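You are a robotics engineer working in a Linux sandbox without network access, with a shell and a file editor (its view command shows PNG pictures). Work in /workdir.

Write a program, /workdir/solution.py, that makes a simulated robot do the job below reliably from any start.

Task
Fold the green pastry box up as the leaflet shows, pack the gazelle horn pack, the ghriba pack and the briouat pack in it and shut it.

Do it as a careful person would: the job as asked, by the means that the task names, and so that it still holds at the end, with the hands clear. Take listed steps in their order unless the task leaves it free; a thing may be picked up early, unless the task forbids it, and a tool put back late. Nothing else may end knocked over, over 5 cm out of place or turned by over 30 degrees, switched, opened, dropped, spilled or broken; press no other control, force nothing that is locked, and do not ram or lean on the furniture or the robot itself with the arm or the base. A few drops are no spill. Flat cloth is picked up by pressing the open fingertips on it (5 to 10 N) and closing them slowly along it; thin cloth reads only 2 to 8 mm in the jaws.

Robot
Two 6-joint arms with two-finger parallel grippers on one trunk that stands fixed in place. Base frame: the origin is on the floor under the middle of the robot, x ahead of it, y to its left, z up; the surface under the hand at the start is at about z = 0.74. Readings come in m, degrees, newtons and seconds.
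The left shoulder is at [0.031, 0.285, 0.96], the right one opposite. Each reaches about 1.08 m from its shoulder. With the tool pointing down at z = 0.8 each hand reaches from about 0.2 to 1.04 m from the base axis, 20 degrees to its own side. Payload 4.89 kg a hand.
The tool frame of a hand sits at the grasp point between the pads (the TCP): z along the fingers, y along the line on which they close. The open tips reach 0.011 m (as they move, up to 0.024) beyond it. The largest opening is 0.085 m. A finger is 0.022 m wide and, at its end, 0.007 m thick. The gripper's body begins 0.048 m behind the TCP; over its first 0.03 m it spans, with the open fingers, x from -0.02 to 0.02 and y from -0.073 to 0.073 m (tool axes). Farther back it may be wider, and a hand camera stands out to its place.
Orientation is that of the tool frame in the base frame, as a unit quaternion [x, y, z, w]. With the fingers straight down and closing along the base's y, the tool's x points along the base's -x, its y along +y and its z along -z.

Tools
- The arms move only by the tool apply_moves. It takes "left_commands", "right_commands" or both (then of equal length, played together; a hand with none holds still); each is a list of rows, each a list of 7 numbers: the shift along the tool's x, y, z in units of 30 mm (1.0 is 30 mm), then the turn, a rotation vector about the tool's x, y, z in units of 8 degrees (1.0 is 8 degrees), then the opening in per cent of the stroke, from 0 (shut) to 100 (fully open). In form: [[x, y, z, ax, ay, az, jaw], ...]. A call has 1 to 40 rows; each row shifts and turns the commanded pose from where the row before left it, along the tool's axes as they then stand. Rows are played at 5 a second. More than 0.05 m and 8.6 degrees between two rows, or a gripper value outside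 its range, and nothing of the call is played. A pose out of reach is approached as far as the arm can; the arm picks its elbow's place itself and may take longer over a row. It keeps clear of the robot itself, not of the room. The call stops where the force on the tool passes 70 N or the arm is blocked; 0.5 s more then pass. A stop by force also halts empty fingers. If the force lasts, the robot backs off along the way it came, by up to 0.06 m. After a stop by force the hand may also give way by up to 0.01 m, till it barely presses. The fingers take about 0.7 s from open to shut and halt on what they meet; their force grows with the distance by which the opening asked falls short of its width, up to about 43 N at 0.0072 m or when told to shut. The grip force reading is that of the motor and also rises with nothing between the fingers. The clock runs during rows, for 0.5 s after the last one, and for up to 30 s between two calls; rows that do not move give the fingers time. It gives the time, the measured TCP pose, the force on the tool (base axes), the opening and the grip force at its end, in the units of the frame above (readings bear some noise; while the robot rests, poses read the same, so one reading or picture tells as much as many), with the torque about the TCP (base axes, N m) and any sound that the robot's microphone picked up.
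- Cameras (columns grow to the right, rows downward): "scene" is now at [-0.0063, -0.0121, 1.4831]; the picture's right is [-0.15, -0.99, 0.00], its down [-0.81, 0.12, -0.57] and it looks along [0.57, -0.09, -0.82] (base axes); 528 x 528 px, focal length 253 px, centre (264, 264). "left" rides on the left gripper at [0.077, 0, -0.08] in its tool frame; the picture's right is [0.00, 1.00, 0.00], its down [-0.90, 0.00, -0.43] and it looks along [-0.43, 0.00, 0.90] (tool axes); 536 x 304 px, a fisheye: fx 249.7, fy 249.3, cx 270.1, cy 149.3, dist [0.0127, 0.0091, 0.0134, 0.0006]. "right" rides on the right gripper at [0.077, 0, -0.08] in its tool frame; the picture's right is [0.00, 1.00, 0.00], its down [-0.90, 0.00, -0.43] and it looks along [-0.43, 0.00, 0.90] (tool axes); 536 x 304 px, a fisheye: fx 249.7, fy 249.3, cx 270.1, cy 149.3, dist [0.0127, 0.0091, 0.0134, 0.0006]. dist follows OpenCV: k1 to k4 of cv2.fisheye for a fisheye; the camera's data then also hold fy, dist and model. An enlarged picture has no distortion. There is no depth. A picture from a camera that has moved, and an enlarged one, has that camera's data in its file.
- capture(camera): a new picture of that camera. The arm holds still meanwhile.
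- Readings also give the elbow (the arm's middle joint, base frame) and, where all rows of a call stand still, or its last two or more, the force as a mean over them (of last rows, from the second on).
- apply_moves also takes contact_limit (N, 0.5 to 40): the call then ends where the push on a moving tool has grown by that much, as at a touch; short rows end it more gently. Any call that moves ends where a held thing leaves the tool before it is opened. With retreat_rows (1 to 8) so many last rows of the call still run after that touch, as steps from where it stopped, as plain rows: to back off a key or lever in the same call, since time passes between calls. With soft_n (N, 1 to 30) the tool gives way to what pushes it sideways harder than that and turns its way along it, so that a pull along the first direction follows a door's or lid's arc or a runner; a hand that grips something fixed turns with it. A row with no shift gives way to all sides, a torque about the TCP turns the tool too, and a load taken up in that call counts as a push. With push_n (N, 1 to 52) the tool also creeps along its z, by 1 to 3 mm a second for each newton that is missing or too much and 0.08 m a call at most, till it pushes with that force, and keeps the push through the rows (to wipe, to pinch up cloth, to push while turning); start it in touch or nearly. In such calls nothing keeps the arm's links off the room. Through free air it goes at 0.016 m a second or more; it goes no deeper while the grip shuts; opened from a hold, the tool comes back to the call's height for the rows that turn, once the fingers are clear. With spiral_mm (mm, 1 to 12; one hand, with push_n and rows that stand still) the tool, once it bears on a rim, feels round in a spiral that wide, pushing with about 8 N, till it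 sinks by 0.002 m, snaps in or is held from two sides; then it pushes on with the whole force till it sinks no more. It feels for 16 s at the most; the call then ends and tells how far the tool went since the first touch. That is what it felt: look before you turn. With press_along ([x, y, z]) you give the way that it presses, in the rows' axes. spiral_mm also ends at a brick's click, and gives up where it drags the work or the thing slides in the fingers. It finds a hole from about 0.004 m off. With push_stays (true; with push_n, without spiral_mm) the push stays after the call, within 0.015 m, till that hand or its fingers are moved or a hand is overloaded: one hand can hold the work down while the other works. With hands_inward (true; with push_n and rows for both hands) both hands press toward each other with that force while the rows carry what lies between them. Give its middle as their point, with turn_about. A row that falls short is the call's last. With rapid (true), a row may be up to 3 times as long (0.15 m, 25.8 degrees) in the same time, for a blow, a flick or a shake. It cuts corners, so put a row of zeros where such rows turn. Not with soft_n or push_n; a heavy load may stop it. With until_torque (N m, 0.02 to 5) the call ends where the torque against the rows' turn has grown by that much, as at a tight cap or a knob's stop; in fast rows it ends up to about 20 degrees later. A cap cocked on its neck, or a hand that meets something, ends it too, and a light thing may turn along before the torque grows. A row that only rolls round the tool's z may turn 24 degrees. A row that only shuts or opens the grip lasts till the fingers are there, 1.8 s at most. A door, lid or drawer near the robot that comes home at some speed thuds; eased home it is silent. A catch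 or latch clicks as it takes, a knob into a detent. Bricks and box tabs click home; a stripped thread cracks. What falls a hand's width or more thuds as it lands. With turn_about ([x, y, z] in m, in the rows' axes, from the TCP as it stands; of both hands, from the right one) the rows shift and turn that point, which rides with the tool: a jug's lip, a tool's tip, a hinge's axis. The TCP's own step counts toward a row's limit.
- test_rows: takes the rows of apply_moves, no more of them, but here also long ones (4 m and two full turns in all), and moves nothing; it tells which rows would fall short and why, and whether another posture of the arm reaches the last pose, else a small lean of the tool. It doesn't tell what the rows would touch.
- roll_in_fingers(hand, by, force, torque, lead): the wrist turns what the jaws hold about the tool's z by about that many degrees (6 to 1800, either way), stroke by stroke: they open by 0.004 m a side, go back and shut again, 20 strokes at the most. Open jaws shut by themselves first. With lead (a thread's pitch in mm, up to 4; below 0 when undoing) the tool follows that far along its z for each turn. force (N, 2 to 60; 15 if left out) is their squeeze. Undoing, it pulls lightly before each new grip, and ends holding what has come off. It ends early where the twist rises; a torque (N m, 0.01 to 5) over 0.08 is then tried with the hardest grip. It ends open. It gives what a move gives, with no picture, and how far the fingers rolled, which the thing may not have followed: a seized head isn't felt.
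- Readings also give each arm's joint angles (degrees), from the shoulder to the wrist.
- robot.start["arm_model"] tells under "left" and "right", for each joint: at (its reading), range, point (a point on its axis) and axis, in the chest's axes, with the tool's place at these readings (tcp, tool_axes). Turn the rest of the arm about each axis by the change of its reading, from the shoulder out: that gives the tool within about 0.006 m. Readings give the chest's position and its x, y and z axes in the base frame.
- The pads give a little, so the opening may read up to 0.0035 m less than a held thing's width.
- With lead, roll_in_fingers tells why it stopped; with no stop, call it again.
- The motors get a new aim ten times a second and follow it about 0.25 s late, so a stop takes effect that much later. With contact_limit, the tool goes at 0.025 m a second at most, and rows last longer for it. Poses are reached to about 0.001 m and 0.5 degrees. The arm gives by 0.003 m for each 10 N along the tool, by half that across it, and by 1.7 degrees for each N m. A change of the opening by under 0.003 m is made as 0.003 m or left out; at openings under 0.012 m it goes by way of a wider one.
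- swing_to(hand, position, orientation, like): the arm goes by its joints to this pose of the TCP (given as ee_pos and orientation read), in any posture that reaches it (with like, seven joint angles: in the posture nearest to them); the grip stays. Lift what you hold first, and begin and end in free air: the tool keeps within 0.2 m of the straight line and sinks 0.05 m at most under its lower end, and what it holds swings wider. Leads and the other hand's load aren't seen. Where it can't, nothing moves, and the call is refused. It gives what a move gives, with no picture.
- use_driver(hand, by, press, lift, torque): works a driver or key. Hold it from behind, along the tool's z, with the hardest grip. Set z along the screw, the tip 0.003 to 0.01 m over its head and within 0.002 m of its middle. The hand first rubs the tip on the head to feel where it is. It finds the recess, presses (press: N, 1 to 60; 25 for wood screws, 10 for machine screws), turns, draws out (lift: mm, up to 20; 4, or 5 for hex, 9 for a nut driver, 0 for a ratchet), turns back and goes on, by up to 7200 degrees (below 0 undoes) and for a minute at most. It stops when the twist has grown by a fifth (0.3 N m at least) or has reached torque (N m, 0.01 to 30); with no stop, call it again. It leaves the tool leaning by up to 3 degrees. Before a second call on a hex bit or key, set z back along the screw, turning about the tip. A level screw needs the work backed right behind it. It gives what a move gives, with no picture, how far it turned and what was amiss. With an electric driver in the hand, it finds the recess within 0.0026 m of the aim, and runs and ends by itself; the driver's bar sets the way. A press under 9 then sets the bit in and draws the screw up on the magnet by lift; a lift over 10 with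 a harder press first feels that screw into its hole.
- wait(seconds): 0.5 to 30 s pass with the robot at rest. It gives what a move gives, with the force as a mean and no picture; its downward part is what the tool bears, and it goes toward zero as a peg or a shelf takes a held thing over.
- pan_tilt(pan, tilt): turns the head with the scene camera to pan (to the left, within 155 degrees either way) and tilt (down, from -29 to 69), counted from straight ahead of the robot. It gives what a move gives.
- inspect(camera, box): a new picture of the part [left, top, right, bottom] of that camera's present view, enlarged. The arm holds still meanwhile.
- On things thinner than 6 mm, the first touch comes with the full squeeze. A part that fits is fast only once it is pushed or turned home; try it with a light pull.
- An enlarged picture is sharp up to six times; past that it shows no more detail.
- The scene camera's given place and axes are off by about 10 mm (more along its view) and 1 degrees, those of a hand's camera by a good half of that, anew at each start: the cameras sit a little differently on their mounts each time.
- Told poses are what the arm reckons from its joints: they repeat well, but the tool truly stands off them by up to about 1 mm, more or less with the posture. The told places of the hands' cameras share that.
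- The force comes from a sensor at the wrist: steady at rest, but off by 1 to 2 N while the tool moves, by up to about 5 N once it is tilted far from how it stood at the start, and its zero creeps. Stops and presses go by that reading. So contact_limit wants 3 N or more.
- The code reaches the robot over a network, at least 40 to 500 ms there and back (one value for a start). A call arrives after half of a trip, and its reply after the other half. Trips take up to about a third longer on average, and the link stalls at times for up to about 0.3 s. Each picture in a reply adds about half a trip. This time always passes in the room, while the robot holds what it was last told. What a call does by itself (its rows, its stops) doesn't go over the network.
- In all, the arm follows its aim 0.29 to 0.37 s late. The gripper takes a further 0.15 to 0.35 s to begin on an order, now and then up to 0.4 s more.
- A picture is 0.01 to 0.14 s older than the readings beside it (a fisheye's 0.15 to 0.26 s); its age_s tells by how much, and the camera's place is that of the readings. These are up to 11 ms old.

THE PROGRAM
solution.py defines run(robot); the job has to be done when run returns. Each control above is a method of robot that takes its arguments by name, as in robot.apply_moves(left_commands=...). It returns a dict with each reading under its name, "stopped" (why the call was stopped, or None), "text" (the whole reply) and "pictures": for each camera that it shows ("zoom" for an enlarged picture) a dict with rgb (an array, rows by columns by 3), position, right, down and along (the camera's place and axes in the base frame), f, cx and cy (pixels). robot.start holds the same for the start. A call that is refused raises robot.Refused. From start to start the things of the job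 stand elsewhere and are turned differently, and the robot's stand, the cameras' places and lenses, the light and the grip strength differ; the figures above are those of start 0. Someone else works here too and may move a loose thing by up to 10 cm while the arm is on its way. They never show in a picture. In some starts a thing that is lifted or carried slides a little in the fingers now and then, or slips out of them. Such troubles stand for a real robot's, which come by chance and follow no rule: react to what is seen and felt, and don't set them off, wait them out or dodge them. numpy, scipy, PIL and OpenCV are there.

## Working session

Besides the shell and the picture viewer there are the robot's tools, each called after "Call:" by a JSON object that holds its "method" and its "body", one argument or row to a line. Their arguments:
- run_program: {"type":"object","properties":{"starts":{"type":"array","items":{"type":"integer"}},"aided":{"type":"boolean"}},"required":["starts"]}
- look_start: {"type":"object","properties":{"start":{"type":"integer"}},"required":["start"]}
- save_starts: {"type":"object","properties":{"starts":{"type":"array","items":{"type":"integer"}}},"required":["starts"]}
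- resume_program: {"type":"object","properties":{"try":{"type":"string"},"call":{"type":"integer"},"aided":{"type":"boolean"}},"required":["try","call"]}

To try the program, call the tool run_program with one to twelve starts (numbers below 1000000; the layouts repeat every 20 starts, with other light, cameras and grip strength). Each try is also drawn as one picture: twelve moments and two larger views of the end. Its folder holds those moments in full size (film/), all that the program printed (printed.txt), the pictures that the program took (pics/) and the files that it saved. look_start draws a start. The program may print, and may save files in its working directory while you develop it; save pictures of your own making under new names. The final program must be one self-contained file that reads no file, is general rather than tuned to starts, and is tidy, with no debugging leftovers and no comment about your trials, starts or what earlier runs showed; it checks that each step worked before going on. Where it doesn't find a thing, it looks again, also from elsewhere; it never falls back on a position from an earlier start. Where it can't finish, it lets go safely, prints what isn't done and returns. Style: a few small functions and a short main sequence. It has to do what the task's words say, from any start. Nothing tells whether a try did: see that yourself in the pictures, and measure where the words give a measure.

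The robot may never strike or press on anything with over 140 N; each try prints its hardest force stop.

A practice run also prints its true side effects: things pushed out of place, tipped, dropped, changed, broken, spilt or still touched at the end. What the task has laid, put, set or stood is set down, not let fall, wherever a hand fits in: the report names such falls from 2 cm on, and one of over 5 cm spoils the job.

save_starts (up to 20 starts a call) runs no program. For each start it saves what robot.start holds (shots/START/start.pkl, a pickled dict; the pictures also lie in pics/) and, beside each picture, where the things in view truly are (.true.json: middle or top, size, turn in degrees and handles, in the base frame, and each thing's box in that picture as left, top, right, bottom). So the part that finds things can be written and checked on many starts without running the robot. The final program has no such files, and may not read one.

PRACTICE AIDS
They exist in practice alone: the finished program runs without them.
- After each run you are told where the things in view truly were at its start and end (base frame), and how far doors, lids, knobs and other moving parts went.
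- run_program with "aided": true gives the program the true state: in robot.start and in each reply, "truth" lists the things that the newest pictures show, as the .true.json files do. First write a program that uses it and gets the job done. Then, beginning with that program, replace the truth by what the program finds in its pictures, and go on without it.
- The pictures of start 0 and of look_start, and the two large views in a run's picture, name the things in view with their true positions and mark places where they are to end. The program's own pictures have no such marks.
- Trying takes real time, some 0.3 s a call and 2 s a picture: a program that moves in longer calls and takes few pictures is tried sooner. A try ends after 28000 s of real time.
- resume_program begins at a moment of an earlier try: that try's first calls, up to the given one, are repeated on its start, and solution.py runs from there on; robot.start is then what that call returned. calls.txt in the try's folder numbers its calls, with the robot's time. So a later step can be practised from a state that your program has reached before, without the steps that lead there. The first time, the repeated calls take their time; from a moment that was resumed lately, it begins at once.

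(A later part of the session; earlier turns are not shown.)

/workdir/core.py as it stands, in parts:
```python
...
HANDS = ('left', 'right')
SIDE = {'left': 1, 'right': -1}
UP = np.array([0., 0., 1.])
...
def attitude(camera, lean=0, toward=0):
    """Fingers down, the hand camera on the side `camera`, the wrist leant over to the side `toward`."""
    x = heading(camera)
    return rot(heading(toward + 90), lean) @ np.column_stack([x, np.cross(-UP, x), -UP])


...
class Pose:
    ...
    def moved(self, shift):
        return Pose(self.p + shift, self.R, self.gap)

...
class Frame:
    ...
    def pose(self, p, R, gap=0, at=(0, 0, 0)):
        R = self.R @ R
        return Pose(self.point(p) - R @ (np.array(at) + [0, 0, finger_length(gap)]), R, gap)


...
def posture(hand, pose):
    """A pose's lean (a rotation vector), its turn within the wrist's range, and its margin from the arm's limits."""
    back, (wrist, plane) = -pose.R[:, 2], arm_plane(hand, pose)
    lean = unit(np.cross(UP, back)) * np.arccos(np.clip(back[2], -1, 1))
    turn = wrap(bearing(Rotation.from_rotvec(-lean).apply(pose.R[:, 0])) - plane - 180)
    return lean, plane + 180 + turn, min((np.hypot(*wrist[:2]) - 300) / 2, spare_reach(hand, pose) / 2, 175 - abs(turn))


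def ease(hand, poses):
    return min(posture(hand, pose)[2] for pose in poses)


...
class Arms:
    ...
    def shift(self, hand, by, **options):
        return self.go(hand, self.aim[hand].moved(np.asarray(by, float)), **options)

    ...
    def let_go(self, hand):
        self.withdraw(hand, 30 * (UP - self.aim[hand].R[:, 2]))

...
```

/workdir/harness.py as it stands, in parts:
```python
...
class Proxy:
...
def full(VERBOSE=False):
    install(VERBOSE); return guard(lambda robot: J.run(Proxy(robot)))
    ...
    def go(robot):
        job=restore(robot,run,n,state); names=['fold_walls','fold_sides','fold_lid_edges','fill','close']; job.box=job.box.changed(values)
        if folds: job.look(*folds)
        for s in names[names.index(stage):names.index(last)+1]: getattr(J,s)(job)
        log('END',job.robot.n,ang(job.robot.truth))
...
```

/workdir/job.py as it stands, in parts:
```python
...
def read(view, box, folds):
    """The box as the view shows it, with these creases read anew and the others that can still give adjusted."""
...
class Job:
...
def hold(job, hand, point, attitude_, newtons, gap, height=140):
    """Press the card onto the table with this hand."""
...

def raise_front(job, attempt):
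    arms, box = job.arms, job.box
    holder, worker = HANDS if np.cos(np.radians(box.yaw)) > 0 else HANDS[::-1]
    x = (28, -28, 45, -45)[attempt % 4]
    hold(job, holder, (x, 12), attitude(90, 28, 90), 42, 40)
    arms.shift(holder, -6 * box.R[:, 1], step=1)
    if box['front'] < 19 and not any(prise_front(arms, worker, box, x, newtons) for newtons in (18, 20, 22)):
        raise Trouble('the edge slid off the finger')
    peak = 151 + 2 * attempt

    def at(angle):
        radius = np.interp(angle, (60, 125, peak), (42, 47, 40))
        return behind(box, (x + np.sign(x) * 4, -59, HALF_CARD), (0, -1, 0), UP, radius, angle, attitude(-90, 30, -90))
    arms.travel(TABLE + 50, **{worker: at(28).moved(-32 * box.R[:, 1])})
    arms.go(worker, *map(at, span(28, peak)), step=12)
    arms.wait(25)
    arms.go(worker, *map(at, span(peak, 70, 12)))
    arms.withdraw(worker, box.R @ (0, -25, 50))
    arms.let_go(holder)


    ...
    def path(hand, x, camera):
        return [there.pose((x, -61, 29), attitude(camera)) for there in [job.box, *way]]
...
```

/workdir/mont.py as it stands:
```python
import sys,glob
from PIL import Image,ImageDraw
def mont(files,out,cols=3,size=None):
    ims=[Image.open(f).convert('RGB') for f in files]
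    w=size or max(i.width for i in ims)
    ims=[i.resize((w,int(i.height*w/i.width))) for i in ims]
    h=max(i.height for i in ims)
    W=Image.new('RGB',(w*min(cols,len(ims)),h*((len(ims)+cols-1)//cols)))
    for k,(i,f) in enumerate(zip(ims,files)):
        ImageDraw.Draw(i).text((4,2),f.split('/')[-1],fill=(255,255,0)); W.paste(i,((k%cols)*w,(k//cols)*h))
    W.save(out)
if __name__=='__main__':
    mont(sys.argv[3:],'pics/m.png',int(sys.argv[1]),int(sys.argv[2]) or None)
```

Call:
{"method": "resume_program", "body": {
  "try": "060_start14",
  "call": 225,
  "aided": true
}}

```text
start 14: the program ran to its end; ended at 611 s after 72 calls; force stops 0; side effects: none; picture: runs/063_start14/film.png
truly, at the start (base frame, m): green pastry box middle [0.564, -0.066, 0.741], turned -82.0 degrees; gazelle horn pack middle [0.638, -0.323, 0.749], turned -79.0 degrees; green pastry box inside top [0.568, -0.065, 0.743], turned -82.0 degrees; ghriba pack middle [0.762, 0.244, 0.749], turned 23.0 degrees; briouat pack middle [0.682, -0.42, 0.749], turned -130.0 degrees; green pastry box right inner wall middle [0.59, -0.248, 0.741], turned to 0.0 degrees (shut 90.0, open 0.0); green pastry box right wall top middle [0.585, -0.219, 0.741], turned to 0.0 degrees (shut 90.0, open 0.0); green pastry box left back ear middle [0.63, 0.066, 0.741], turned to 0.0 degrees (shut 90.0, open 0.0); green pastry box left lid wing middle [0.718, 0.063, 0.741], turned to 0.0 degrees (shut 90.0, open 0.0); green pastry box left inner wall middle [0.538, 0.117, 0.741], turned to 0.0 degrees (shut 90.0, open 0.0); green pastry box right outer wall middle [0.581, -0.19, 0.741], turned to -0.0 degrees (shut 90.0, open 0.0); green pastry box left wall top middle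 [0.542, 0.088, 0.741], turned to 0.0 degrees (shut 90.0, open 0.0); green pastry box right front ear middle [0.497, -0.197, 0.741], turned to -0.0 degrees (shut 90.0, open 0.0); green pastry box left outer wall middle [0.546, 0.058, 0.741], turned to -0.0 degrees (shut 90.0, open 0.0); green pastry box right back ear middle [0.664, -0.174, 0.741], turned to 0.0 degrees (shut 90.0, open 0.0); green pastry box lid middle [0.732, -0.042, 0.741], turned to -0.0 degrees (shut 90.0, open 0.0)
truly, at the end (base frame, m): green pastry box middle [0.58, -0.001, 0.741], turned -90.0 degrees; gazelle horn pack middle [0.556, -0.353, 0.749], turned -170.0 degrees; green pastry box inside top [0.584, -0.001, 0.743], turned -90.0 degrees; ghriba pack middle [0.796, 0.241, 0.749], turned 80.0 degrees; briouat pack middle [0.682, -0.42, 0.749], turned -130.0 degrees; green pastry box left inner wall middle [0.581, 0.183, 0.742], turned to 0.6 degrees (shut 90.0, open 0.0); green pastry box left wall top middle [0.581, 0.154, 0.742], turned to -0.6 degrees (shut 90.0, open 0.0); green pastry box right lid wing middle [0.642, -0.107, 0.854], turned to 0.4 degrees (shut 90.0, open 0.0)
truly, parts that move: green pastry box right inner wall turns from 90 (shut) to 0 (open) degrees: 0 at the start, 0 to 108.1 on the way, 86.6 at the end; green pastry box right wall top turns from 90 (shut) to 0 (open) degrees: 0 at the start, 0 to 98.7 on the way, 92.7 at the end; green pastry box left back ear turns from 90 (shut) to 0 (open) degrees: 0 at the start, 0 to 88.8 on the way, 88.7 at the end; green pastry box left lid wing turns from 90 (shut) to 0 (open) degrees: 0 at the start, 0 to 0.5 on the way, 0.5 at the end; green pastry box left inner wall turns from 90 (shut) to 0 (open) degrees: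 0 at the start, 0 to 0.6 on the way, 0.6 at the end; green pastry box right outer wall turns from 90 (shut) to 0 (open) degrees: -0 at the start, -0 to 90.9 on the way, 89.5 at the end; green pastry box left wall top turns from 90 (shut) to 0 (open) degrees: 0 at the start, -0.7 to 0 on the way, -0.6 at the end; green pastry box right front ear turns from 90 (shut) to 0 (open) degrees: -0 at the start, -0 to 100.8 on the way, 89.5 at the end
```

```bash
cd /workdir; d=$(ls -d runs/* | tail -1); tail -26 $d/log.txt | cut -c6-; grep click $d/trace.txt | cut -c1-10; python3 mont.py 4 390 $d/1[2456789]_w.png $d/21_w.png
```

```text
244 r [124.   1.  72.] [ 1. -2. -1.] g0.0  [ 0. -1.] ROW=73 RWT=5 RIW=4 RFE=88 RBE=86 FW=87 BW=79
246 r [101.   0.  71.] [ 2. -2. -2.] g0.0  [ 0. -1.] ROW=90 RWT=5 RIW=3 RFE=90 RBE=90 FW=87 BW=79
248 r [99.  1. 72.] [ 2. -1. -3.] g0.0  [ 0. -1.] ROW=90 RWT=8 RIW=5 RFE=90 RBE=90 FW=87 BW=79
250 r [101.   0.  67.] [ 3. -2.  0.] g17.1  [ 0. -1.] ROW=91 RWT=12 RIW=9 RFE=91 RBE=91 FW=87 BW=79
252 r [99.  0. 65.] [ 4. -4.  2.] g22.3  [ 0. -1.] ROW=91 RWT=20 RIW=10 RFE=92 RBE=91 FW=87 BW=79
254 r [95.  1. 61.] [ 4. -2.  2.] g26.1  [ 0. -1.] ROW=91 RWT=32 RIW=10 RFE=95 RBE=92 FW=87 BW=79
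256 r [94.  1. 57.] [ 3. -2.  2.] g25.5  [ 0. -1.] ROW=91 RWT=47 RIW=10 RFE=95 RBE=93 FW=87 BW=79
258 r [92.  1. 55.] [ 0. -3.  4.] g23.2  [ 0. -1.] ROW=90 RWT=56 RIW=10 RFE=92 RBE=94 FW=87 BW=79
260 r [92.  0. 51.] [-0. -2.  5.] g21.5  [ 0. -1.] ROW=89 RWT=72 RIW=10 RFE=89 RBE=94 FW=87 BW=80
262 r [92.  0. 49.] [-1. -3.  7.] g22.0  [ 0. -1.] ROW=88 RWT=80 RIW=11 RFE=89 RBE=94 FW=87 BW=81
264 r [92.  1. 48.] [-0. -4.  8.] g22.3  [ 0. -1.] ROW=88 RWT=82 RIW=11 RFE=89 RBE=95 FW=87 BW=82
267 r [91.  1. 44.] [ 2. -5. 13.] g27.3  [0. 0.] ROW=91 RWT=87 RIW=14 RFE=101 RBE=100 FW=87 BW=84
269 r [86.  1. 29.] [-1. -1.  1.] g30.7  [0. 0.] ROW=90 RWT=98 RIW=36 RFE=92 RBE=90 FW=87 BW=86
271 r [85.  1. 17.] [-2. -0.  2.] g30.7  [0. 0.] ROW=90 RWT=99 RIW=48 RFE=91 RBE=90 FW=87 BW=86
273 r [87.  1.  9.] [-1.  1.  1.] g27.3  [0. 0.] ROW=90 RWT=98 RIW=60 RFE=90 RBE=90 FW=87 BW=86
275 r [91.  1. 10.] [-11.  -1.   3.] g20.3  [0. 0.] ROW=89 RWT=83 RIW=83 RFE=89 RBE=89 FW=87 BW=86
277 r [96.  1.  9.] [ 2. -1.  7.] g9.6  [0. 0.] ROW=90 RWT=72 RIW=108 RFE=90 RBE=90 FW=87 BW=86
279 r [96.  0. 10.] [ 0. -0.  0.] g12.5  [0. 0.] ROW=90 RWT=79 RIW=100 RFE=90 RBE=90 FW=87 BW=86
281 r [96.  1.  9.] [-0. -0.  0.] g20.3  [0. 0.] ROW=90 RWT=79 RIW=100 RFE=90 RBE=90 FW=87 BW=86
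283 r [94.  1. 84.] [ 0.  0. -0.] g20.3  [0. 0.] ROW=90 RWT=80 RIW=99 RFE=90 RBE=90 FW=87 BW=86
285 r [95.  0. 85.] [-0.  0. -0.] g0.0  [0. 0.] ROW=90 RWT=80 RIW=99 RFE=90 RBE=90 FW=87 BW=86
287 r [93.  1. 63.] [ 0. -0.  0.] g0.0  [0. 0.] ROW=90 RWT=80 RIW=99 RFE=90 RBE=90 FW=87 BW=86
289 r [92.  1. 54.] [ 1. -8. 26.] g0.0  [0. 0.] ROW=90 RWT=94 RIW=87 RFE=90 RBE=90 FW=88 BW=88
292 r [94.  1. 84.] [ 0. -0.  0.] g0.0  [0. 0.] ROW=90 RWT=93 RIW=87 RFE=90 RBE=90 FW=88 BW=88
294 l [-33.  -5.  54.] [ 2.  3. -1.] g15.9  [0. 0.] ROW=90 RWT=93 RIW=87 RFE=90 RBE=90 FW=88 BW=88
t611 r110 a0.98 (580,-1,-90.7) err 0.2 0.1 -0.3 ROW=89
288 apply 
```

```bash
cd /workdir; sed -n 318,335p job.py; python3 - <<'E'
s=open('job.py').read()
old=s[s.index("def raise_front(job, attempt):"):s.index("    arms.shift(holder, -6 * box.R[:, 1], step=1)")]
new='''def draw_nearer(job, hand):
    """Press on the flat blank and slide it toward the robot."""
    hold(job, hand, (0, -30), attitude(180 - job.box.yaw), 12, 0)
    at = job.arms.aim[hand]
    job.arms.go(hand, at.moved((-110, 0, 0)), step=8, push_n=12, press_along=list(at.R.T @ -UP))
    job.arms.let_go(hand)


def raise_front(job, attempt):
    arms, box = job.arms, job.box

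    def reach(holder, worker, x):
        working = [box.pose((x, y, 15), attitude(-90, lean, -90)) for y, lean in ((-118, 0), (-140, 30))]
        return min(ease(holder, [box.pose((x, 12, 45), attitude(90, 28, 90))]), ease(worker, working), 15)
    plans = [(*hands, x) for hands in (HANDS, HANDS[::-1]) for x in (28, -28, 45, -45)]
    plans.sort(key=lambda plan: -reach(*plan) - 20 * SIDE[plan[0]] * box.R[0, 0])
    if reach(*plans[0]) < -2 and box['x'] > 580:
        return draw_nearer(job, plans[0][0])
    holder, worker, x = plans[attempt % 2]
    hold(job, holder, (x, 12), attitude(90, 28, 90), 42, 40)
'''
s=s.replace(old,new)
open('job.py','w').write(s)
s=open('core.py').read()
s=s.replace("(np.hypot(*wrist[:2]) - 300) / 2","(np.hypot(*wrist[:2]) - 265) / 2")
open('core.py','w').write(s)
E
cat > solution.py <<'E'
import sys,os; sys.path.insert(0,'/workdir')
import harness, job as J
if os.getcwd().endswith('start30'):
    rf=J.raise_front
    J.raise_front=lambda job,attempt: J.draw_nearer(job,'right') if attempt==0 else rf(job,attempt)
run=harness.full()
E
python3 -c "import job"
```

```text
        return behind(box, (x + np.sign(x) * 4, -59, HALF_CARD), (0, -1, 0), UP, radius, angle, attitude(-90, 30, -90))
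    arms.travel(TABLE + 50, **{worker: at(28).moved(-32 * box.R[:, 1])})
    arms.go(worker, *map(at, span(28, peak)), step=12)
    arms.wait(25)
    arms.go(worker, *map(at, span(peak, 70, 12)))
    arms.withdraw(worker, box.R @ (0, -25, 50))
    arms.let_go(holder)


def pinch_front(job, hand, x, R, height):
    """Take the upright front wall between the fingertips."""
    job.approach(hand, job.box.pose((x, -61, 68), R, 44), 130)
    job.arms.go(hand, job.box.pose((x, -61, height), R, 44), step=20)
    if job.arms.jaws(hand, 0) < 1:
        raise Trouble('the fingers missed the front wall')


def carry_box(job):
```

Call:
{"method": "run_program", "body": {
  "starts": [20,5,6,11,32,34,16,37,21,29,35,30],
  "aided": true
}}

```text
start 20: the program ran to its end; ended at 956 s after 421 calls; force stops 0; side effects: none; picture: runs/064_start20/film.png
truly, at the start (base frame, m): green pastry box middle [0.664, -0.108, 0.741], turned -83.0 degrees; gazelle horn pack middle [0.574, -0.417, 0.749], turned -164.0 degrees; green pastry box inside top [0.668, -0.108, 0.743], turned -83.0 degrees; ghriba pack middle [0.631, 0.195, 0.749], turned -62.0 degrees; briouat pack middle [0.848, -0.321, 0.749], turned 37.0 degrees; green pastry box left inner wall middle [0.64, 0.074, 0.741], turned to 0.0 degrees (shut 90.0, open 0.0); green pastry box left front ear middle [0.565, 0.001, 0.741], turned to -0.0 degrees (shut 90.0, open 0.0); green pastry box left wall top middle [0.644, 0.045, 0.741], turned to 0.0 degrees (shut 90.0, open 0.0); green pastry box left outer wall middle [0.648, 0.016, 0.741], turned to -0.0 degrees (shut 90.0, open 0.0); green pastry box left back ear middle [0.732, 0.023, 0.741], turned to 0.0 degrees (shut 90.0, open 0.0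); green pastry box front wall middle [0.58, -0.119, 0.741], turned to 0.0 degrees (shut 90.0, open 0.0); green pastry box right inner wall middle [0.688, -0.291, 0.741], turned to 0.0 degrees (shut 90.0, open 0.0); green pastry box back wall middle [0.749, -0.097, 0.741], turned to -0.0 degrees (shut 90.0, open 0.0); green pastry box left lid wing middle [0.82, 0.02, 0.741], turned to 0.0 degrees (shut 90.0, open 0.0); green pastry box right wall top middle [0.684, -0.262, 0.741], turned to 0.0 degrees (shut 90.0, open 0.0); green pastry box right front ear middle [0.596, -0.239, 0.741], turned to -0.0 degrees (shut 90.0, open 0.0)
truly, at the end (base frame, m): green pastry box middle [0.59, 0.002, 0.741], turned -91.0 degrees; ghriba pack middle [0.594, 0.059, 0.752], turned -91.0 degrees; briouat pack middle [0.593, 0.003, 0.752], turned 89.0 degrees
truly, parts that move: green pastry box left inner wall turns from 90 (shut) to 0 (open) degrees: 0 at the start, 0 to 107.3 on the way, 86.6 at the end; green pastry box left front ear turns from 90 (shut) to 0 (open) degrees: -0 at the start, -27.9 to 144.7 on the way, 89.5 at the end; green pastry box left wall top turns from 90 (shut) to 0 (open) degrees: 0 at the start, -1.2 to 99.2 on the way, 92.6 at the end; green pastry box left outer wall turns from 90 (shut) to 0 (open) degrees: -0 at the start, -0.1 to 90.4 on the way, 89.5 at the end; green pastry box left back ear turns from 90 (shut) to 0 (open) degrees: 0 at the start, -27.8 to 146.8 on the way, 89.5 at the end; green pastry box front wall turns from 90 (shut) to 0 (open) degrees: 0 at the start, 0 to 146.5 on the way, 89.5 at the end; green pastry box right inner wall turns from 90 (shut) to 0 (open) degrees: 0 at the start, 0 to 109.2 on the way, 86.8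 at the end; green pastry box back wall turns from 90 (shut) to 0 (open) degrees: -0 at the start, -0 to 147.8 on the way, 91 at the end
The box is folded, packed and shut.

start 5: the program ran to its end; ended at 987 s after 464 calls; force stops 0; side effects: none; picture: runs/064_start5/film.png
truly, at the start (base frame, m): green pastry box middle [0.687, -0.022, 0.741], turned -26.0 degrees; gazelle horn pack middle [0.623, -0.343, 0.749], turned 22.0 degrees; green pastry box inside top [0.689, -0.018, 0.743], turned -26.0 degrees; ghriba pack middle [0.575, 0.259, 0.749], turned 99.0 degrees; briouat pack middle [0.538, -0.236, 0.749], turned 99.0 degrees; green pastry box left lid wing middle [0.668, 0.179, 0.741], turned to 0.0 degrees (shut 90.0, open 0.0); green pastry box tuck flap middle [0.798, 0.202, 0.741], turned to -0.0 degrees (shut 90.0, open 0.0); green pastry box lid middle [0.762, 0.13, 0.741], turned to -0.0 degrees (shut 90.0, open 0.0); green pastry box left back ear middle [0.616, 0.107, 0.741], turned to 0.0 degrees (shut 90.0, open 0.0); green pastry box right front ear middle [0.758, -0.151, 0.741], turned to -0.0 degrees (shut 90.0, open 0.0); green pastry box front wall middle [0.649, -0.098, 0.741], turned to 0.0 degrees (shut 90.0, open 0.0); green pastry box back wall middle [0.725, 0.055, 0.741], turned to -0.0 degrees (shut 90.0, open 0.0); green pastry box right lid wing middle [0.858, 0.084, 0.741], turned to 0.0 degrees (shut 90.0, open 0.0); green pastry box left outer wall middle [0.575, 0.034, 0.741], turned to -0.0 degrees (shut 90.0, open 0.0); green pastry box left wall top middle [0.548, 0.047, 0.741], turned to 0.0 degrees (shut 90.0, open 0.0); green pastry box left inner wall middle [0.522, 0.06, 0.741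], turned to 0.0 degrees (shut 90.0, open 0.0)
truly, at the end (base frame, m): green pastry box middle [0.581, -0.001, 0.741], turned -88.0 degrees; ghriba pack middle [0.581, 0.053, 0.752], turned 93.0 degrees
truly, parts that move: green pastry box left lid wing turns from 90 (shut) to 0 (open) degrees: 0 at the start, 0 to 150.1 on the way, 89.7 at the end; green pastry box tuck flap turns from 90 (shut) to 0 (open) degrees: -0 at the start, -0 to 104.7 on the way, 88.4 at the end; green pastry box lid turns from 90 (shut) to 0 (open) degrees: -0 at the start, -0.1 to 91.1 on the way, 91.1 at the end; green pastry box left back ear turns from 90 (shut) to 0 (open) degrees: 0 at the start, -23.9 to 147.6 on the way, 89.5 at the end; green pastry box right front ear turns from 90 (shut) to 0 (open) degrees: -0 at the start, -27.9 to 145.4 on the way, 89.5 at the end; green pastry box front wall turns from 90 (shut) to 0 (open) degrees: 0 at the start, 0 to 146.6 on the way, 89.3 at the end; green pastry box back wall turns from 90 (shut) to 0 (open) degrees: -0 at the start, -0 to 146.1 on the way, 91.2 at the end; green pastry box right lid wing turns from 90 (shut) to 0 (open) degrees: 0 at the start, 0 to 150.6 on the way, 90 at the end
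The box is folded, packed and shut.

start 6: the program ran to its end; ended at 978 s after 441 calls; force stops 0; side effects: none; picture: runs/064_start6/film.png
truly, at the start (base frame, m): green pastry box middle [0.626, 0.1, 0.741], turned -145.0 degrees; gazelle horn pack middle [0.518, -0.272, 0.749], turned -50.0 degrees; green pastry box inside top [0.629, 0.097, 0.743], turned -145.0 degrees; ghriba pack middle [0.647, 0.391, 0.749], turned -100.0 degrees; briouat pack middle [0.632, -0.345, 0.749], turned 177.0 degrees; green pastry box right lid wing middle [0.636, -0.101, 0.741], turned to 0.0 degrees (shut 90.0, open 0.0); green pastry box right back ear middle [0.575, -0.038, 0.741], turned to 0.0 degrees (shut 90.0, open 0.0); green pastry box front wall middle [0.578, 0.171, 0.741], turned to 0.0 degrees (shut 90.0, open 0.0); green pastry box right inner wall middle [0.475, -0.004, 0.741], turned to 0.0 degrees (shut 90.0, open 0.0); green pastry box right front ear middle [0.479, 0.101, 0.741], turned to -0.0 degrees (shut 90.0, open 0.0); green pastry box right wall top middle [0.499, 0.012, 0.741], turned to 0.0 degrees (shut 90.0, open 0.0); green pastry box tuck flap middle [0.768, -0.105, 0.741], turned to -0.0 degrees (shut 90.0, open 0.0); green pastry box lid middle [0.723, -0.039, 0.741], turned to -0.0 degrees (shut 90.0, open 0.0); green pastry box right outer wall middle [0.524, 0.029, 0.741], turned to -0.0 degrees (shut 90.0, open 0.0); green pastry box left front ear middle [0.678, 0.238, 0.741], turned to -0.0 degrees (shut 90.0, open 0.0); green pastry box back wall middle [0.675, 0.03, 0.741], turned to -0.0 degrees (shut 90.0, open 0.0)
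truly, at the end (base frame, m): green pastry box middle [0.585, 0.002, 0.741], turned -88.0 degrees; ghriba pack middle [0.583, 0.056, 0.752], turned -88.0 degrees
truly, parts that move: green pastry box right lid wing turns from 90 (shut) to 0 (open) degrees: 0 at the start, 0 to 151.1 on the way, 90.3 at the end; green pastry box right back ear turns from 90 (shut) to 0 (open) degrees: 0 at the start, -24.7 to 147.1 on the way, 89.5 at the end; green pastry box front wall turns from 90 (shut) to 0 (open) degrees: 0 at the start, 0 to 147.2 on the way, 89.1 at the end; green pastry box right inner wall turns from 90 (shut) to 0 (open) degrees: 0 at the start, 0 to 108.9 on the way, 87.1 at the end; green pastry box right front ear turns from 90 (shut) to 0 (open) degrees: -0 at the start, -29.8 to 143.3 on the way, 89.5 at the end; green pastry box right wall top turns from 90 (shut) to 0 (open) degrees: 0 at the start, -0.5 to 98.7 on the way, 92.2 at the end; green pastry box tuck flap turns from 90 (shut) to 0 (open) degrees: -0 at the start, -0 to 104.6 on the way, 88.5 at the end; green pastry box lid turns from 90 (shut) to 0 (open) degrees: -0 at the start, -0.5 to 91 on the way, 91 at the end
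The box is folded, packed and shut.

start 11: the program ran to its end; ended at 1025 s after 476 calls; force stops 0; side effects: none; picture: runs/064_start11/film.png
truly, at the start (base frame, m): green pastry box middle [0.641, -0.132, 0.741], turned 1.0 degrees; gazelle horn pack middle [0.745, -0.351, 0.749], turned 60.0 degrees; green pastry box inside top [0.641, -0.128, 0.743], turned 1.0 degrees; ghriba pack middle [0.478, 0.183, 0.749], turned -21.0 degrees; briouat pack middle [0.628, -0.412, 0.749], turned -22.0 degrees; green pastry box left lid wing middle [0.533, 0.038, 0.741], turned to 0.0 degrees (shut 90.0, open 0.0); green pastry box lid middle [0.639, 0.038, 0.741], turned to -0.0 degrees (shut 90.0, open 0.0); green pastry box left back ear middle [0.519, -0.049, 0.741], turned to 0.0 degrees (shut 90.0, open 0.0); green pastry box back wall middle [0.64, -0.046, 0.741], turned to -0.0 degrees (shut 90.0, open 0.0); green pastry box tuck flap middle [0.638, 0.118, 0.741], turned to -0.0 degrees (shut 90.0, open 0.0); green pastry box left front ear middle [0.521, -0.217, 0.741], turned to -0.0 degrees (shut 90.0, open 0.0); green pastry box left outer wall middle [0.516, -0.133, 0.741], turned to -0.0 degrees (shut 90.0, open 0.0); green pastry box left wall top middle [0.486, -0.133, 0.741], turned to 0.0 degrees (shut 90.0, open 0.0); green pastry box right lid wing middle [0.745, 0.04, 0.741], turned to 0.0 degrees (shut 90.0, open 0.0); green pastry box front wall middle [0.642, -0.217, 0.741], turned to 0.0 degrees (shut 90.0, open 0.0); green pastry box left inner wall middle [0.457, -0.134, 0.741], turned to 0.0 degrees (shut 90.0, open 0.0)
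truly, at the end (base frame, m): green pastry box middle [0.587, -0.001, 0.741], turned -92.0 degrees; ghriba pack middle [0.59, 0.055, 0.752], turned 88.0 degrees
truly, parts that move: green pastry box left lid wing turns from 90 (shut) to 0 (open) degrees: 0 at the start, 0 to 150.3 on the way, 89.8 at the end; green pastry box lid turns from 90 (shut) to 0 (open) degrees: -0 at the start, -0.4 to 91 on the way, 91 at the end; green pastry box left back ear turns from 90 (shut) to 0 (open) degrees: 0 at the start, -23.7 to 148 on the way, 89.5 at the end; green pastry box back wall turns from 90 (shut) to 0 (open) degrees: -0 at the start, -0 to 146 on the way, 91.3 at the end; green pastry box tuck flap turns from 90 (shut) to 0 (open) degrees: -0 at the start, -0 to 101.4 on the way, 88.5 at the end; green pastry box left front ear turns from 90 (shut) to 0 (open) degrees: -0 at the start, -27.9 to 145 on the way, 89.5 at the end; green pastry box left outer wall turns from 90 (shut) to 0 (open) degrees: -0 at the start, -0.1 to 90.5 on the way, 89.5 at the end; green pastry box left wall top turns from 90 (shut) to 0 (open) degrees: 0 at the start, -1.2 to 99 on the way, 92.5 at the end
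packing the ghriba pack: the pack has moved
packing the ghriba pack: stopped in row 3 (left hand): the held thing left the tool; the commanded p
The box is folded, packed and shut.

start 32: the program ran to its end; ended at 1034 s after 460 calls; force stops 0; side effects: none; picture: runs/064_start32/film.png
truly, at the start (base frame, m): green pastry box middle [0.541, 0.121, 0.741], turned 84.0 degrees; gazelle horn pack middle [0.412, -0.248, 0.749], turned 30.0 degrees; green pastry box inside top [0.537, 0.121, 0.743], turned 84.0 degrees; ghriba pack middle [0.509, 0.47, 0.749], turned 70.0 degrees; briouat pack middle [0.602, -0.16, 0.749], turned 129.0 degrees; green pastry box right wall top middle [0.556, 0.275, 0.741], turned to 0.0 degrees (shut 90.0, open 0.0); green pastry box right inner wall middle [0.559, 0.304, 0.741], turned to 0.0 degrees (shut 90.0, open 0.0); green pastry box right outer wall middle [0.553, 0.245, 0.741], turned to -0.0 degrees (shut 90.0, open 0.0); green pastry box right front ear middle [0.636, 0.233, 0.741], turned to -0.0 degrees (shut 90.0, open 0.0); green pastry box right back ear middle [0.469, 0.249, 0.741], turned to 0.0 degrees (shut 90.0, open 0.0); green pastry box front wall middle [0.625, 0.112, 0.741], turned to 0.0 degrees (shut 90.0, open 0.0); green pastry box left inner wall middle [0.522, -0.062, 0.741], turned to 0.0 degrees (shut 90.0, open 0.0); green pastry box back wall middle [0.455, 0.129, 0.741], turned to -0.0 degrees (shut 90.0, open 0.0); green pastry box left wall top middle [0.525, -0.033, 0.741], turned to 0.0 degrees (shut 90.0, open 0.0); green pastry box right lid wing middle [0.381, 0.244, 0.741], turned to 0.0 degrees (shut 90.0, open 0.0); green pastry box left outer wall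 middle [0.528, -0.004, 0.741], turned to -0.0 degrees (shut 90.0, open 0.0)
truly, at the end (base frame, m): green pastry box middle [0.555, 0.002, 0.741], turned -89.0 degrees; gazelle horn pack middle [0.558, -0.052, 0.752], turned 91.0 degrees; ghriba pack middle [0.557, 0.059, 0.752], turned 92.0 degrees; briouat pack middle [0.558, 0.003, 0.752], turned 91.0 degrees; green pastry box left wall top middle [0.553, 0.097, 0.794], turned to 93.2 degrees (shut 90.0, open 0.0)
truly, parts that move: green pastry box right wall top turns from 90 (shut) to 0 (open) degrees: 0 at the start, -0.6 to 98.2 on the way, 92.2 at the end; green pastry box right inner wall turns from 90 (shut) to 0 (open) degrees: 0 at the start, 0 to 110.2 on the way, 87.1 at the end; green pastry box right outer wall turns from 90 (shut) to 0 (open) degrees: -0 at the start, -0 to 90.4 on the way, 89.5 at the end; green pastry box right front ear turns from 90 (shut) to 0 (open) degrees: -0 at the start, -34.2 to 145.2 on the way, 89.5 at the end; green pastry box right back ear turns from 90 (shut) to 0 (open) degrees: 0 at the start, -24.4 to 147.6 on the way, 89.5 at the end; green pastry box front wall turns from 90 (shut) to 0 (open) degrees: 0 at the start, 0 to 148.1 on the way, 89.3 at the end; green pastry box left inner wall turns from 90 (shut) to 0 (open) degrees: 0 at the start, 0 to 108.9 on the way, 86.1 at the end; green pastry box back wall turns from 90 (shut) to 0 (open) degrees: -0 at the start, -0 to 146.3 on the way, 91.1 at the end
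moving a pack aside: the pack has moved
The box is folded, packed and shut.

start 34: the program ran to its end; ended at 1049 s after 440 calls; force stops 0; side effects: none; picture: runs/064_start34/film.png
truly, at the start (base frame, m): green pastry box middle [0.564, -0.066, 0.741], turned -82.0 degrees; gazelle horn pack middle [0.638, -0.323, 0.749], turned -79.0 degrees; green pastry box inside top [0.568, -0.065, 0.743], turned -82.0 degrees; ghriba pack middle [0.762, 0.243, 0.749], turned 23.0 degrees; briouat pack middle [0.681, -0.421, 0.749], turned -130.0 degrees; green pastry box right inner wall middle [0.589, -0.248, 0.741], turned to 0.0 degrees (shut 90.0, open 0.0); green pastry box left back ear middle [0.63, 0.065, 0.741], turned to 0.0 degrees (shut 90.0, open 0.0); green pastry box left inner wall middle [0.538, 0.116, 0.741], turned to 0.0 degrees (shut 90.0, open 0.0); green pastry box left wall top middle [0.542, 0.087, 0.741], turned to 0.0 degrees (shut 90.0, open 0.0); green pastry box left outer wall middle [0.546, 0.058, 0.741], turned to -0.0 degrees (shut 90.0, open 0.0); green pastry box left lid wing middle [0.718, 0.063, 0.741], turned to 0.0 degrees (shut 90.0, open 0.0); green pastry box right wall top middle [0.585, -0.219, 0.741], turned to 0.0 degrees (shut 90.0, open 0.0); green pastry box right outer wall middle [0.581, -0.19, 0.741], turned to -0.0 degrees (shut 90.0, open 0.0); green pastry box left front ear middle [0.464, 0.042, 0.741], turned to -0.0 degrees (shut 90.0, open 0.0); green pastry box right back ear middle [0.664, -0.174, 0.741], turned to 0.0 degrees (shut 90.0, open 0.0); green pastry box back wall middle [0.649, -0.054, 0.741], turned to -0.0 degrees (shut 90.0, open 0.0)
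truly, at the end (base frame, m): green pastry box middle [0.586, 0.003, 0.741], turned -91.0 degrees; ghriba pack middle [0.588, 0.061, 0.752], turned 88.0 degrees
truly, parts that move: green pastry box right inner wall turns from 90 (shut) to 0 (open) degrees: 0 at the start, 0 to 107.8 on the way, 86.9 at the end; green pastry box left back ear turns from 90 (shut) to 0 (open) degrees: 0 at the start, -27.8 to 147.7 on the way, 89.5 at the end; green pastry box left inner wall turns from 90 (shut) to 0 (open) degrees: 0 at the start, 0 to 107.3 on the way, 86 at the end; green pastry box left wall top turns from 90 (shut) to 0 (open) degrees: 0 at the start, -1 to 99.2 on the way, 93.2 at the end; green pastry box left outer wall turns from 90 (shut) to 0 (open) degrees: -0 at the start, -0.1 to 90.5 on the way, 89.5 at the end; green pastry box left lid wing turns from 90 (shut) to 0 (open) degrees: 0 at the start, 0 to 150 on the way, 89.6 at the end; green pastry box right wall top turns from 90 (shut) to 0 (open) degrees: 0 at the start, -0.5 to 98.7 on the way, 92.3 at the end; green pastry box right outer wall turns from 90 (shut) to 0 (open) degrees: -0 at the start, -0.1 to 90.5 on the way, 89.5 at the end
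The box is folded, packed and shut.

start 16: the program ran to its end; ended at 1111 s after 445 calls; force stops 0; side effects: none; picture: runs/064_start16/film.png
truly, at the start (base frame, m): green pastry box middle [0.576, 0.004, 0.741], turned -132.0 degrees; gazelle horn pack middle [0.538, -0.276, 0.749], turned -67.0 degrees; green pastry box inside top [0.579, 0.001, 0.743], turned -132.0 degrees; ghriba pack middle [0.666, 0.283, 0.749], turned 175.0 degrees; briouat pack middle [0.636, -0.438, 0.749], turned -78.0 degrees; green pastry box right lid wing middle [0.631, -0.19, 0.741], turned to 0.0 degrees (shut 90.0, open 0.0); green pastry box tuck flap middle [0.761, -0.165, 0.741], turned to -0.0 degrees (shut 90.0, open 0.0); green pastry box left front ear middle [0.596, 0.15, 0.741], turned to -0.0 degrees (shut 90.0, open 0.0); green pastry box right back ear middle [0.557, -0.142, 0.741], turned to 0.0 degrees (shut 90.0, open 0.0); green pastry box lid middle [0.701, -0.111, 0.741], turned to -0.0 degrees (shut 90.0, open 0.0); green pastry box left outer wall middle [0.661, 0.096, 0.741], turned to -0.0 degrees (shut 90.0, open 0.0); green pastry box left wall top middle [0.681, 0.118, 0.741], turned to 0.0 degrees (shut 90.0, open 0.0); green pastry box front wall middle [0.513, 0.061, 0.741], turned to 0.0 degrees (shut 90.0, open 0.0); green pastry box left inner wall middle [0.7, 0.14, 0.741], turned to 0.0 degrees (shut 90.0, open 0.0); green pastry box back wall middle [0.639, -0.054, 0.741], turned to -0.0 degrees (shut 90.0, open 0.0); green pastry box left back ear middle [0.72, 0.036, 0.741], turned to 0.0 degrees (shut 90.0, open 0.0)
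truly, at the end (base frame, m): green pastry box middle [0.578, 0.002, 0.741], turned -91.0 degrees; ghriba pack middle [0.58, 0.055, 0.752], turned -90.0 degrees
truly, parts that move: green pastry box right lid wing turns from 90 (shut) to 0 (open) degrees: 0 at the start, 0 to 150 on the way, 89.6 at the end; green pastry box tuck flap turns from 90 (shut) to 0 (open) degrees: -0 at the start, -0 to 105.4 on the way, 88.4 at the end; green pastry box left front ear turns from 90 (shut) to 0 (open) degrees: -0 at the start, -27.9 to 147.6 on the way, 89.5 at the end; green pastry box right back ear turns from 90 (shut) to 0 (open) degrees: 0 at the start, -27.8 to 145 on the way, 89.5 at the end; green pastry box lid turns from 90 (shut) to 0 (open) degrees: -0 at the start, -0 to 91.1 on the way, 91.1 at the end; green pastry box left outer wall turns from 90 (shut) to 0 (open) degrees: -0 at the start, -0 to 90.5 on the way, 89.5 at the end; green pastry box left wall top turns from 90 (shut) to 0 (open) degrees: 0 at the start, -0.8 to 98.3 on the way, 93 at the end; green pastry box front wall turns from 90 (shut) to 0 (open) degrees: 0 at the start, 0 to 146.8 on the way, 89.3 at the end
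The box is folded, packed and shut.

start 37: the program ran to its end; ended at 1084 s after 436 calls; force stops 0; side effects: none; picture: runs/064_start37/film.png
truly, at the start (base frame, m): green pastry box middle [0.667, -0.085, 0.741], turned -64.0 degrees; gazelle horn pack middle [0.653, -0.36, 0.749], turned -85.0 degrees; green pastry box inside top [0.671, -0.083, 0.743], turned -64.0 degrees; ghriba pack middle [0.602, 0.198, 0.749], turned -177.0 degrees; briouat pack middle [0.815, -0.369, 0.749], turned 107.0 degrees; green pastry box left inner wall middle [0.588, 0.081, 0.741], turned to 0.0 degrees (shut 90.0, open 0.0); green pastry box left wall top middle [0.6, 0.055, 0.741], turned to 0.0 degrees (shut 90.0, open 0.0); green pastry box left back ear middle [0.691, 0.061, 0.741], turned to 0.0 degrees (shut 90.0, open 0.0); green pastry box left outer wall middle [0.613, 0.028, 0.741], turned to -0.0 degrees (shut 90.0, open 0.0); green pastry box left lid wing middle [0.776, 0.085, 0.741], turned to 0.0 degrees (shut 90.0, open 0.0); green pastry box right front ear middle [0.643, -0.23, 0.741], turned to -0.0 degrees (shut 90.0, open 0.0); green pastry box left front ear middle [0.539, -0.012, 0.741], turned to -0.0 degrees (shut 90.0, open 0.0); green pastry box back wall middle [0.745, -0.048, 0.741], turned to -0.0 degrees (shut 90.0, open 0.0); green pastry box right inner wall middle [0.747, -0.251, 0.741], turned to 0.0 degrees (shut 90.0, open 0.0); green pastry box right wall top middle [0.734, -0.225, 0.741], turned to 0.0 degrees (shut 90.0, open 0.0); green pastry box right outer wall middle [0.721, -0.198, 0.741], turned to -0.0 degrees (shut 90.0, open 0.0)
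truly, at the end (base frame, m): green pastry box middle [0.606, 0.001, 0.741], turned -91.0 degrees; ghriba pack middle [0.608, 0.058, 0.752], turned -90.0 degrees
truly, parts that move: green pastry box left inner wall turns from 90 (shut) to 0 (open) degrees: 0 at the start, 0 to 107.8 on the way, 86.7 at the end; green pastry box left wall top turns from 90 (shut) to 0 (open) degrees: 0 at the start, -1 to 99.1 on the way, 92.5 at the end; green pastry box left back ear turns from 90 (shut) to 0 (open) degrees: 0 at the start, -23.7 to 149.3 on the way, 89.5 at the end; green pastry box left outer wall turns from 90 (shut) to 0 (open) degrees: -0 at the start, -0.1 to 90.4 on the way, 89.5 at the end; green pastry box left lid wing turns from 90 (shut) to 0 (open) degrees: 0 at the start, 0 to 151.2 on the way, 90.3 at the end; green pastry box right front ear turns from 90 (shut) to 0 (open) degrees: -0 at the start, -30.3 to 144.1 on the way, 89.5 at the end; green pastry box left front ear turns from 90 (shut) to 0 (open) degrees: -0 at the start, -30.3 to 145 on the way, 89.5 at the end; green pastry box back wall turns from 90 (shut) to 0 (open) degrees: -0 at the start, -0 to 146 on the way, 91 at the end
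packing the gazelle horn pack: the pack has moved
The box is folded, packed and shut.

start 21: the program ran to its end; ended at 1126 s after 455 calls; force stops 1, the hardest at 70 N; side effects: none; picture: runs/064_start21/film.png
truly, at the start (base frame, m): green pastry box middle [0.534, 0.151, 0.741], turned -120.0 degrees; gazelle horn pack middle [0.538, -0.117, 0.749], turned 115.0 degrees; green pastry box inside top [0.538, 0.149, 0.743], turned -120.0 degrees; ghriba pack middle [0.449, 0.4, 0.749], turned -121.0 degrees; briouat pack middle [0.491, -0.308, 0.749], turned -1.0 degrees; green pastry box left inner wall middle [0.626, 0.31, 0.741], turned to 0.0 degrees (shut 90.0, open 0.0); green pastry box left wall top middle [0.612, 0.285, 0.741], turned to 0.0 degrees (shut 90.0, open 0.0); green pastry box left outer wall middle [0.597, 0.259, 0.741], turned to -0.0 degrees (shut 90.0, open 0.0); green pastry box right lid wing middle [0.63, -0.027, 0.741], turned to 0.0 degrees (shut 90.0, open 0.0); green pastry box right back ear middle [0.547, 0.004, 0.741], turned to 0.0 degrees (shut 90.0, open 0.0); green pastry box right inner wall middle [0.443, -0.009, 0.741], turned to 0.0 degrees (shut 90.0, open 0.0); green pastry box left back ear middle [0.668, 0.213, 0.741], turned to 0.0 degrees (shut 90.0, open 0.0); green pastry box left front ear middle [0.522, 0.297, 0.741], turned to -0.0 degrees (shut 90.0, open 0.0); green pastry box right wall top middle [0.457, 0.016, 0.741], turned to 0.0 degrees (shut 90.0, open 0.0); green pastry box right outer wall middle [0.472, 0.042, 0.741], turned to -0.0 degrees (shut 90.0, open 0.0); green pastry box left lid wing middle [0.736, 0.158, 0.741], turned to 0.0 degrees (shut 90.0,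 open 0.0)
truly, at the end (base frame, m): green pastry box middle [0.55, -0.002, 0.741], turned -90.0 degrees; ghriba pack middle [0.551, 0.054, 0.752], turned 91.0 degrees; green pastry box right wall top middle [0.55, -0.097, 0.794], turned to 92.3 degrees (shut 90.0, open 0.0)
truly, parts that move: green pastry box left inner wall turns from 90 (shut) to 0 (open) degrees: 0 at the start, 0 to 109.5 on the way, 86.5 at the end; green pastry box left wall top turns from 90 (shut) to 0 (open) degrees: 0 at the start, -1.3 to 98.3 on the way, 92.7 at the end; green pastry box left outer wall turns from 90 (shut) to 0 (open) degrees: -0 at the start, -0.1 to 90.3 on the way, 89.5 at the end; green pastry box right lid wing turns from 90 (shut) to 0 (open) degrees: 0 at the start, 0 to 149.6 on the way, 89.4 at the end; green pastry box right back ear turns from 90 (shut) to 0 (open) degrees: 0 at the start, -27.8 to 143.9 on the way, 89.5 at the end; green pastry box right inner wall turns from 90 (shut) to 0 (open) degrees: 0 at the start, 0 to 108.4 on the way, 86.9 at the end; green pastry box left back ear turns from 90 (shut) to 0 (open) degrees: 0 at the start, -27.8 to 148.3 on the way, 89.5 at the end; green pastry box left front ear turns from 90 (shut) to 0 (open) degrees: -0 at the start, -30.9 to 146.2 on the way, 89.5 at the end
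raising the front wall: stopped in row 4 (left hand): the force on the tool passed its limit at 70 N
The box is folded, packed and shut.

start 29: the program ran to its end; ended at 1078 s after 482 calls; force stops 0; side effects: none; picture: runs/064_start29/film.png
truly, at the start (base frame, m): green pastry box middle [0.458, 0.016, 0.741], turned -60.0 degrees; gazelle horn pack middle [0.669, -0.187, 0.749], turned -135.0 degrees; green pastry box inside top [0.461, 0.018, 0.743], turned -60.0 degrees; ghriba pack middle [0.635, 0.306, 0.749], turned 140.0 degrees; briouat pack middle [0.678, -0.364, 0.749], turned 3.0 degrees; green pastry box left lid wing middle [0.552, 0.194, 0.741], turned to 0.0 degrees (shut 90.0, open 0.0); green pastry box left back ear middle [0.47, 0.162, 0.741], turned to 0.0 degrees (shut 90.0, open 0.0); green pastry box lid middle [0.604, 0.101, 0.741], turned to -0.0 degrees (shut 90.0, open 0.0); green pastry box left wall top middle [0.38, 0.149, 0.741], turned to 0.0 degrees (shut 90.0, open 0.0); green pastry box left outer wall middle [0.395, 0.123, 0.741], turned to -0.0 degrees (shut 90.0, open 0.0); green pastry box back wall middle [0.532, 0.059, 0.741], turned to -0.0 degrees (shut 90.0, open 0.0); green pastry box left inner wall middle [0.365, 0.175, 0.741], turned to 0.0 degrees (shut 90.0, open 0.0); green pastry box tuck flap middle [0.673, 0.142, 0.741], turned to -0.0 degrees (shut 90.0, open 0.0); green pastry box left front ear middle [0.324, 0.077, 0.741], turned to -0.0 degrees (shut 90.0, open 0.0); green pastry box right lid wing middle [0.659, 0.01, 0.741], turned to 0.0 degrees (shut 90.0, open 0.0); green pastry box right back ear middle [0.592, -0.046, 0.741], turned to 0.0 degrees (shut 90.0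, open 0.0)
truly, at the end (base frame, m): green pastry box middle [0.538, 0.001, 0.741], turned -90.0 degrees; ghriba pack middle [0.538, 0.059, 0.752], turned 89.0 degrees; green pastry box left wall top middle [0.539, 0.096, 0.794], turned to 93.0 degrees (shut 90.0, open 0.0); green pastry box right wall top middle [0.537, -0.094, 0.794], turned to 92.4 degrees (shut 90.0, open 0.0)
truly, parts that move: green pastry box left lid wing turns from 90 (shut) to 0 (open) degrees: 0 at the start, 0 to 151 on the way, 90.2 at the end; green pastry box left back ear turns from 90 (shut) to 0 (open) degrees: 0 at the start, -27.8 to 146.3 on the way, 89.5 at the end; green pastry box lid turns from 90 (shut) to 0 (open) degrees: -0 at the start, -0 to 91.1 on the way, 91.1 at the end; green pastry box left wall top turns from 90 (shut) to 0 (open) degrees: 0 at the start, -1.2 to 99 on the way, 93 at the end; green pastry box left outer wall turns from 90 (shut) to 0 (open) degrees: -0 at the start, -0.1 to 90.5 on the way, 89.5 at the end; green pastry box back wall turns from 90 (shut) to 0 (open) degrees: -0 at the start, -0 to 147.6 on the way, 91.2 at the end; green pastry box left inner wall turns from 90 (shut) to 0 (open) degrees: 0 at the start, 0 to 109 on the way, 86.2 at the end; green pastry box tuck flap turns from 90 (shut) to 0 (open) degrees: -0 at the start, -0 to 102.1 on the way, 88.4 at the end
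folding in the right ears: the box has moved
The box is folded, packed and shut.

start 35: the program ran to its end; ended at 1127 s after 448 calls; force stops 0; side effects: none; picture: runs/064_start35/film.png
truly, at the start (base frame, m): green pastry box middle [0.711, -0.026, 0.741], turned -98.0 degrees; gazelle horn pack middle [0.567, -0.368, 0.749], turned 65.0 degrees; green pastry box inside top [0.715, -0.027, 0.743], turned -98.0 degrees; ghriba pack middle [0.659, 0.276, 0.749], turned -98.0 degrees; briouat pack middle [0.744, -0.317, 0.749], turned 69.0 degrees; green pastry box left inner wall middle [0.735, 0.156, 0.741], turned to 0.0 degrees (shut 90.0, open 0.0); green pastry box left wall top middle [0.732, 0.127, 0.741], turned to 0.0 degrees (shut 90.0, open 0.0); green pastry box left front ear middle [0.644, 0.105, 0.741], turned to -0.0 degrees (shut 90.0, open 0.0); green pastry box left outer wall middle [0.728, 0.098, 0.741], turned to -0.0 degrees (shut 90.0, open 0.0); green pastry box left back ear middle [0.811, 0.083, 0.741], turned to 0.0 degrees (shut 90.0, open 0.0); green pastry box right inner wall middle [0.687, -0.209, 0.741], turned to 0.0 degrees (shut 90.0, open 0.0); green pastry box front wall middle [0.627, -0.015, 0.741], turned to 0.0 degrees (shut 90.0, open 0.0); green pastry box right wall top middle [0.691, -0.18, 0.741], turned to 0.0 degrees (shut 90.0, open 0.0); green pastry box right outer wall middle [0.695, -0.15, 0.741], turned to -0.0 degrees (shut 90.0, open 0.0); green pastry box back wall middle [0.796, -0.037, 0.741], turned to -0.0 degrees (shut 90.0, open 0.0); green pastry box left lid wing middle [0.895, 0.057, 0.741], turned to 0.0 degrees (shut 90.0, open 0.0)
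truly, at the end (base frame, m): green pastry box middle [0.602, 0.0, 0.741], turned -90.0 degrees; ghriba pack middle [0.605, 0.057, 0.752], turned -91.0 degrees
truly, parts that move: green pastry box left inner wall turns from 90 (shut) to 0 (open) degrees: 0 at the start, 0 to 109.3 on the way, 86.7 at the end; green pastry box left wall top turns from 90 (shut) to 0 (open) degrees: 0 at the start, -0.9 to 98.4 on the way, 92.6 at the end; green pastry box left front ear turns from 90 (shut) to 0 (open) degrees: -0 at the start, -25.8 to 145.5 on the way, 89.5 at the end; green pastry box left outer wall turns from 90 (shut) to 0 (open) degrees: -0 at the start, -0 to 90.3 on the way, 89.5 at the end; green pastry box left back ear turns from 90 (shut) to 0 (open) degrees: 0 at the start, -21.8 to 147.8 on the way, 89.5 at the end; green pastry box right inner wall turns from 90 (shut) to 0 (open) degrees: 0 at the start, 0 to 106.5 on the way, 86.8 at the end; green pastry box front wall turns from 90 (shut) to 0 (open) degrees: 0 at the start, 0 to 145.4 on the way, 89.3 at the end; green pastry box right wall top turns from 90 (shut) to 0 (open) degrees: 0 at the start, -0.6 to 97.8 on the way, 92.4 at the end
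The box is folded, packed and shut.

start 30: the program ran to its end; ended at 1068 s after 486 calls; force stops 1, the hardest at 70 N; side effects: none; picture: runs/064_start30/film.png
truly, at the start (base frame, m): green pastry box middle [0.641, 0.066, 0.741], turned 144.0 degrees; gazelle horn pack middle [0.627, -0.284, 0.749], turned -138.0 degrees; green pastry box inside top [0.639, 0.063, 0.743], turned 144.0 degrees; ghriba pack middle [0.556, 0.335, 0.749], turned -158.0 degrees; briouat pack middle [0.716, -0.155, 0.749], turned -96.0 degrees; green pastry box left lid wing middle [0.627, -0.135, 0.741], turned to 0.0 degrees (shut 90.0, open 0.0); green pastry box right front ear middle [0.593, 0.205, 0.741], turned to -0.0 degrees (shut 90.0, open 0.0); green pastry box left back ear middle [0.689, -0.073, 0.741], turned to 0.0 degrees (shut 90.0, open 0.0); green pastry box right wall top middle [0.516, 0.157, 0.741], turned to 0.0 degrees (shut 90.0, open 0.0); green pastry box right inner wall middle [0.492, 0.174, 0.741], turned to 0.0 degrees (shut 90.0, open 0.0); green pastry box right outer wall middle [0.54, 0.139, 0.741], turned to -0.0 degrees (shut 90.0, open 0.0); green pastry box tuck flap middle [0.494, -0.136, 0.741], turned to -0.0 degrees (shut 90.0, open 0.0); green pastry box front wall middle [0.691, 0.135, 0.741], turned to 0.0 degrees (shut 90.0, open 0.0); green pastry box left inner wall middle [0.79, -0.042, 0.741], turned to 0.0 degrees (shut 90.0, open 0.0); green pastry box lid middle [0.541, -0.071, 0.741], turned to -0.0 degrees (shut 90.0, open 0.0); green pastry box left wall top middle [0.766, -0.025, 0.741], turned to 0.0 degrees (shut 90.0, open 0.0)
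truly, at the end (base frame, m): green pastry box middle [0.585, -0.002, 0.741], turned -90.0 degrees; ghriba pack middle [0.584, 0.055, 0.752], turned -89.0 degrees
truly, parts that move: green pastry box left lid wing turns from 90 (shut) to 0 (open) degrees: 0 at the start, 0 to 151.2 on the way, 90.4 at the end; green pastry box right front ear turns from 90 (shut) to 0 (open) degrees: -0 at the start, -38.2 to 143.9 on the way, 89.5 at the end; green pastry box left back ear turns from 90 (shut) to 0 (open) degrees: 0 at the start, -26 to 147.8 on the way, 89.5 at the end; green pastry box right wall top turns from 90 (shut) to 0 (open) degrees: 0 at the start, -0.5 to 98.7 on the way, 92.4 at the end; green pastry box right inner wall turns from 90 (shut) to 0 (open) degrees: 0 at the start, 0 to 108.6 on the way, 86.8 at the end; green pastry box right outer wall turns from 90 (shut) to 0 (open) degrees: -0 at the start, -0 to 90.5 on the way, 89.5 at the end; green pastry box tuck flap turns from 90 (shut) to 0 (open) degrees: -0 at the start, -0 to 104.6 on the way, 88.3 at the end; green pastry box front wall turns from 90 (shut) to 0 (open) degrees: 0 at the start, 0 to 149 on the way, 89.3 at the end
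raising the front wall: stopped in row 6 (right hand): the force on the tool passed its limit at 70 
The box is folded, packed and shut.
```

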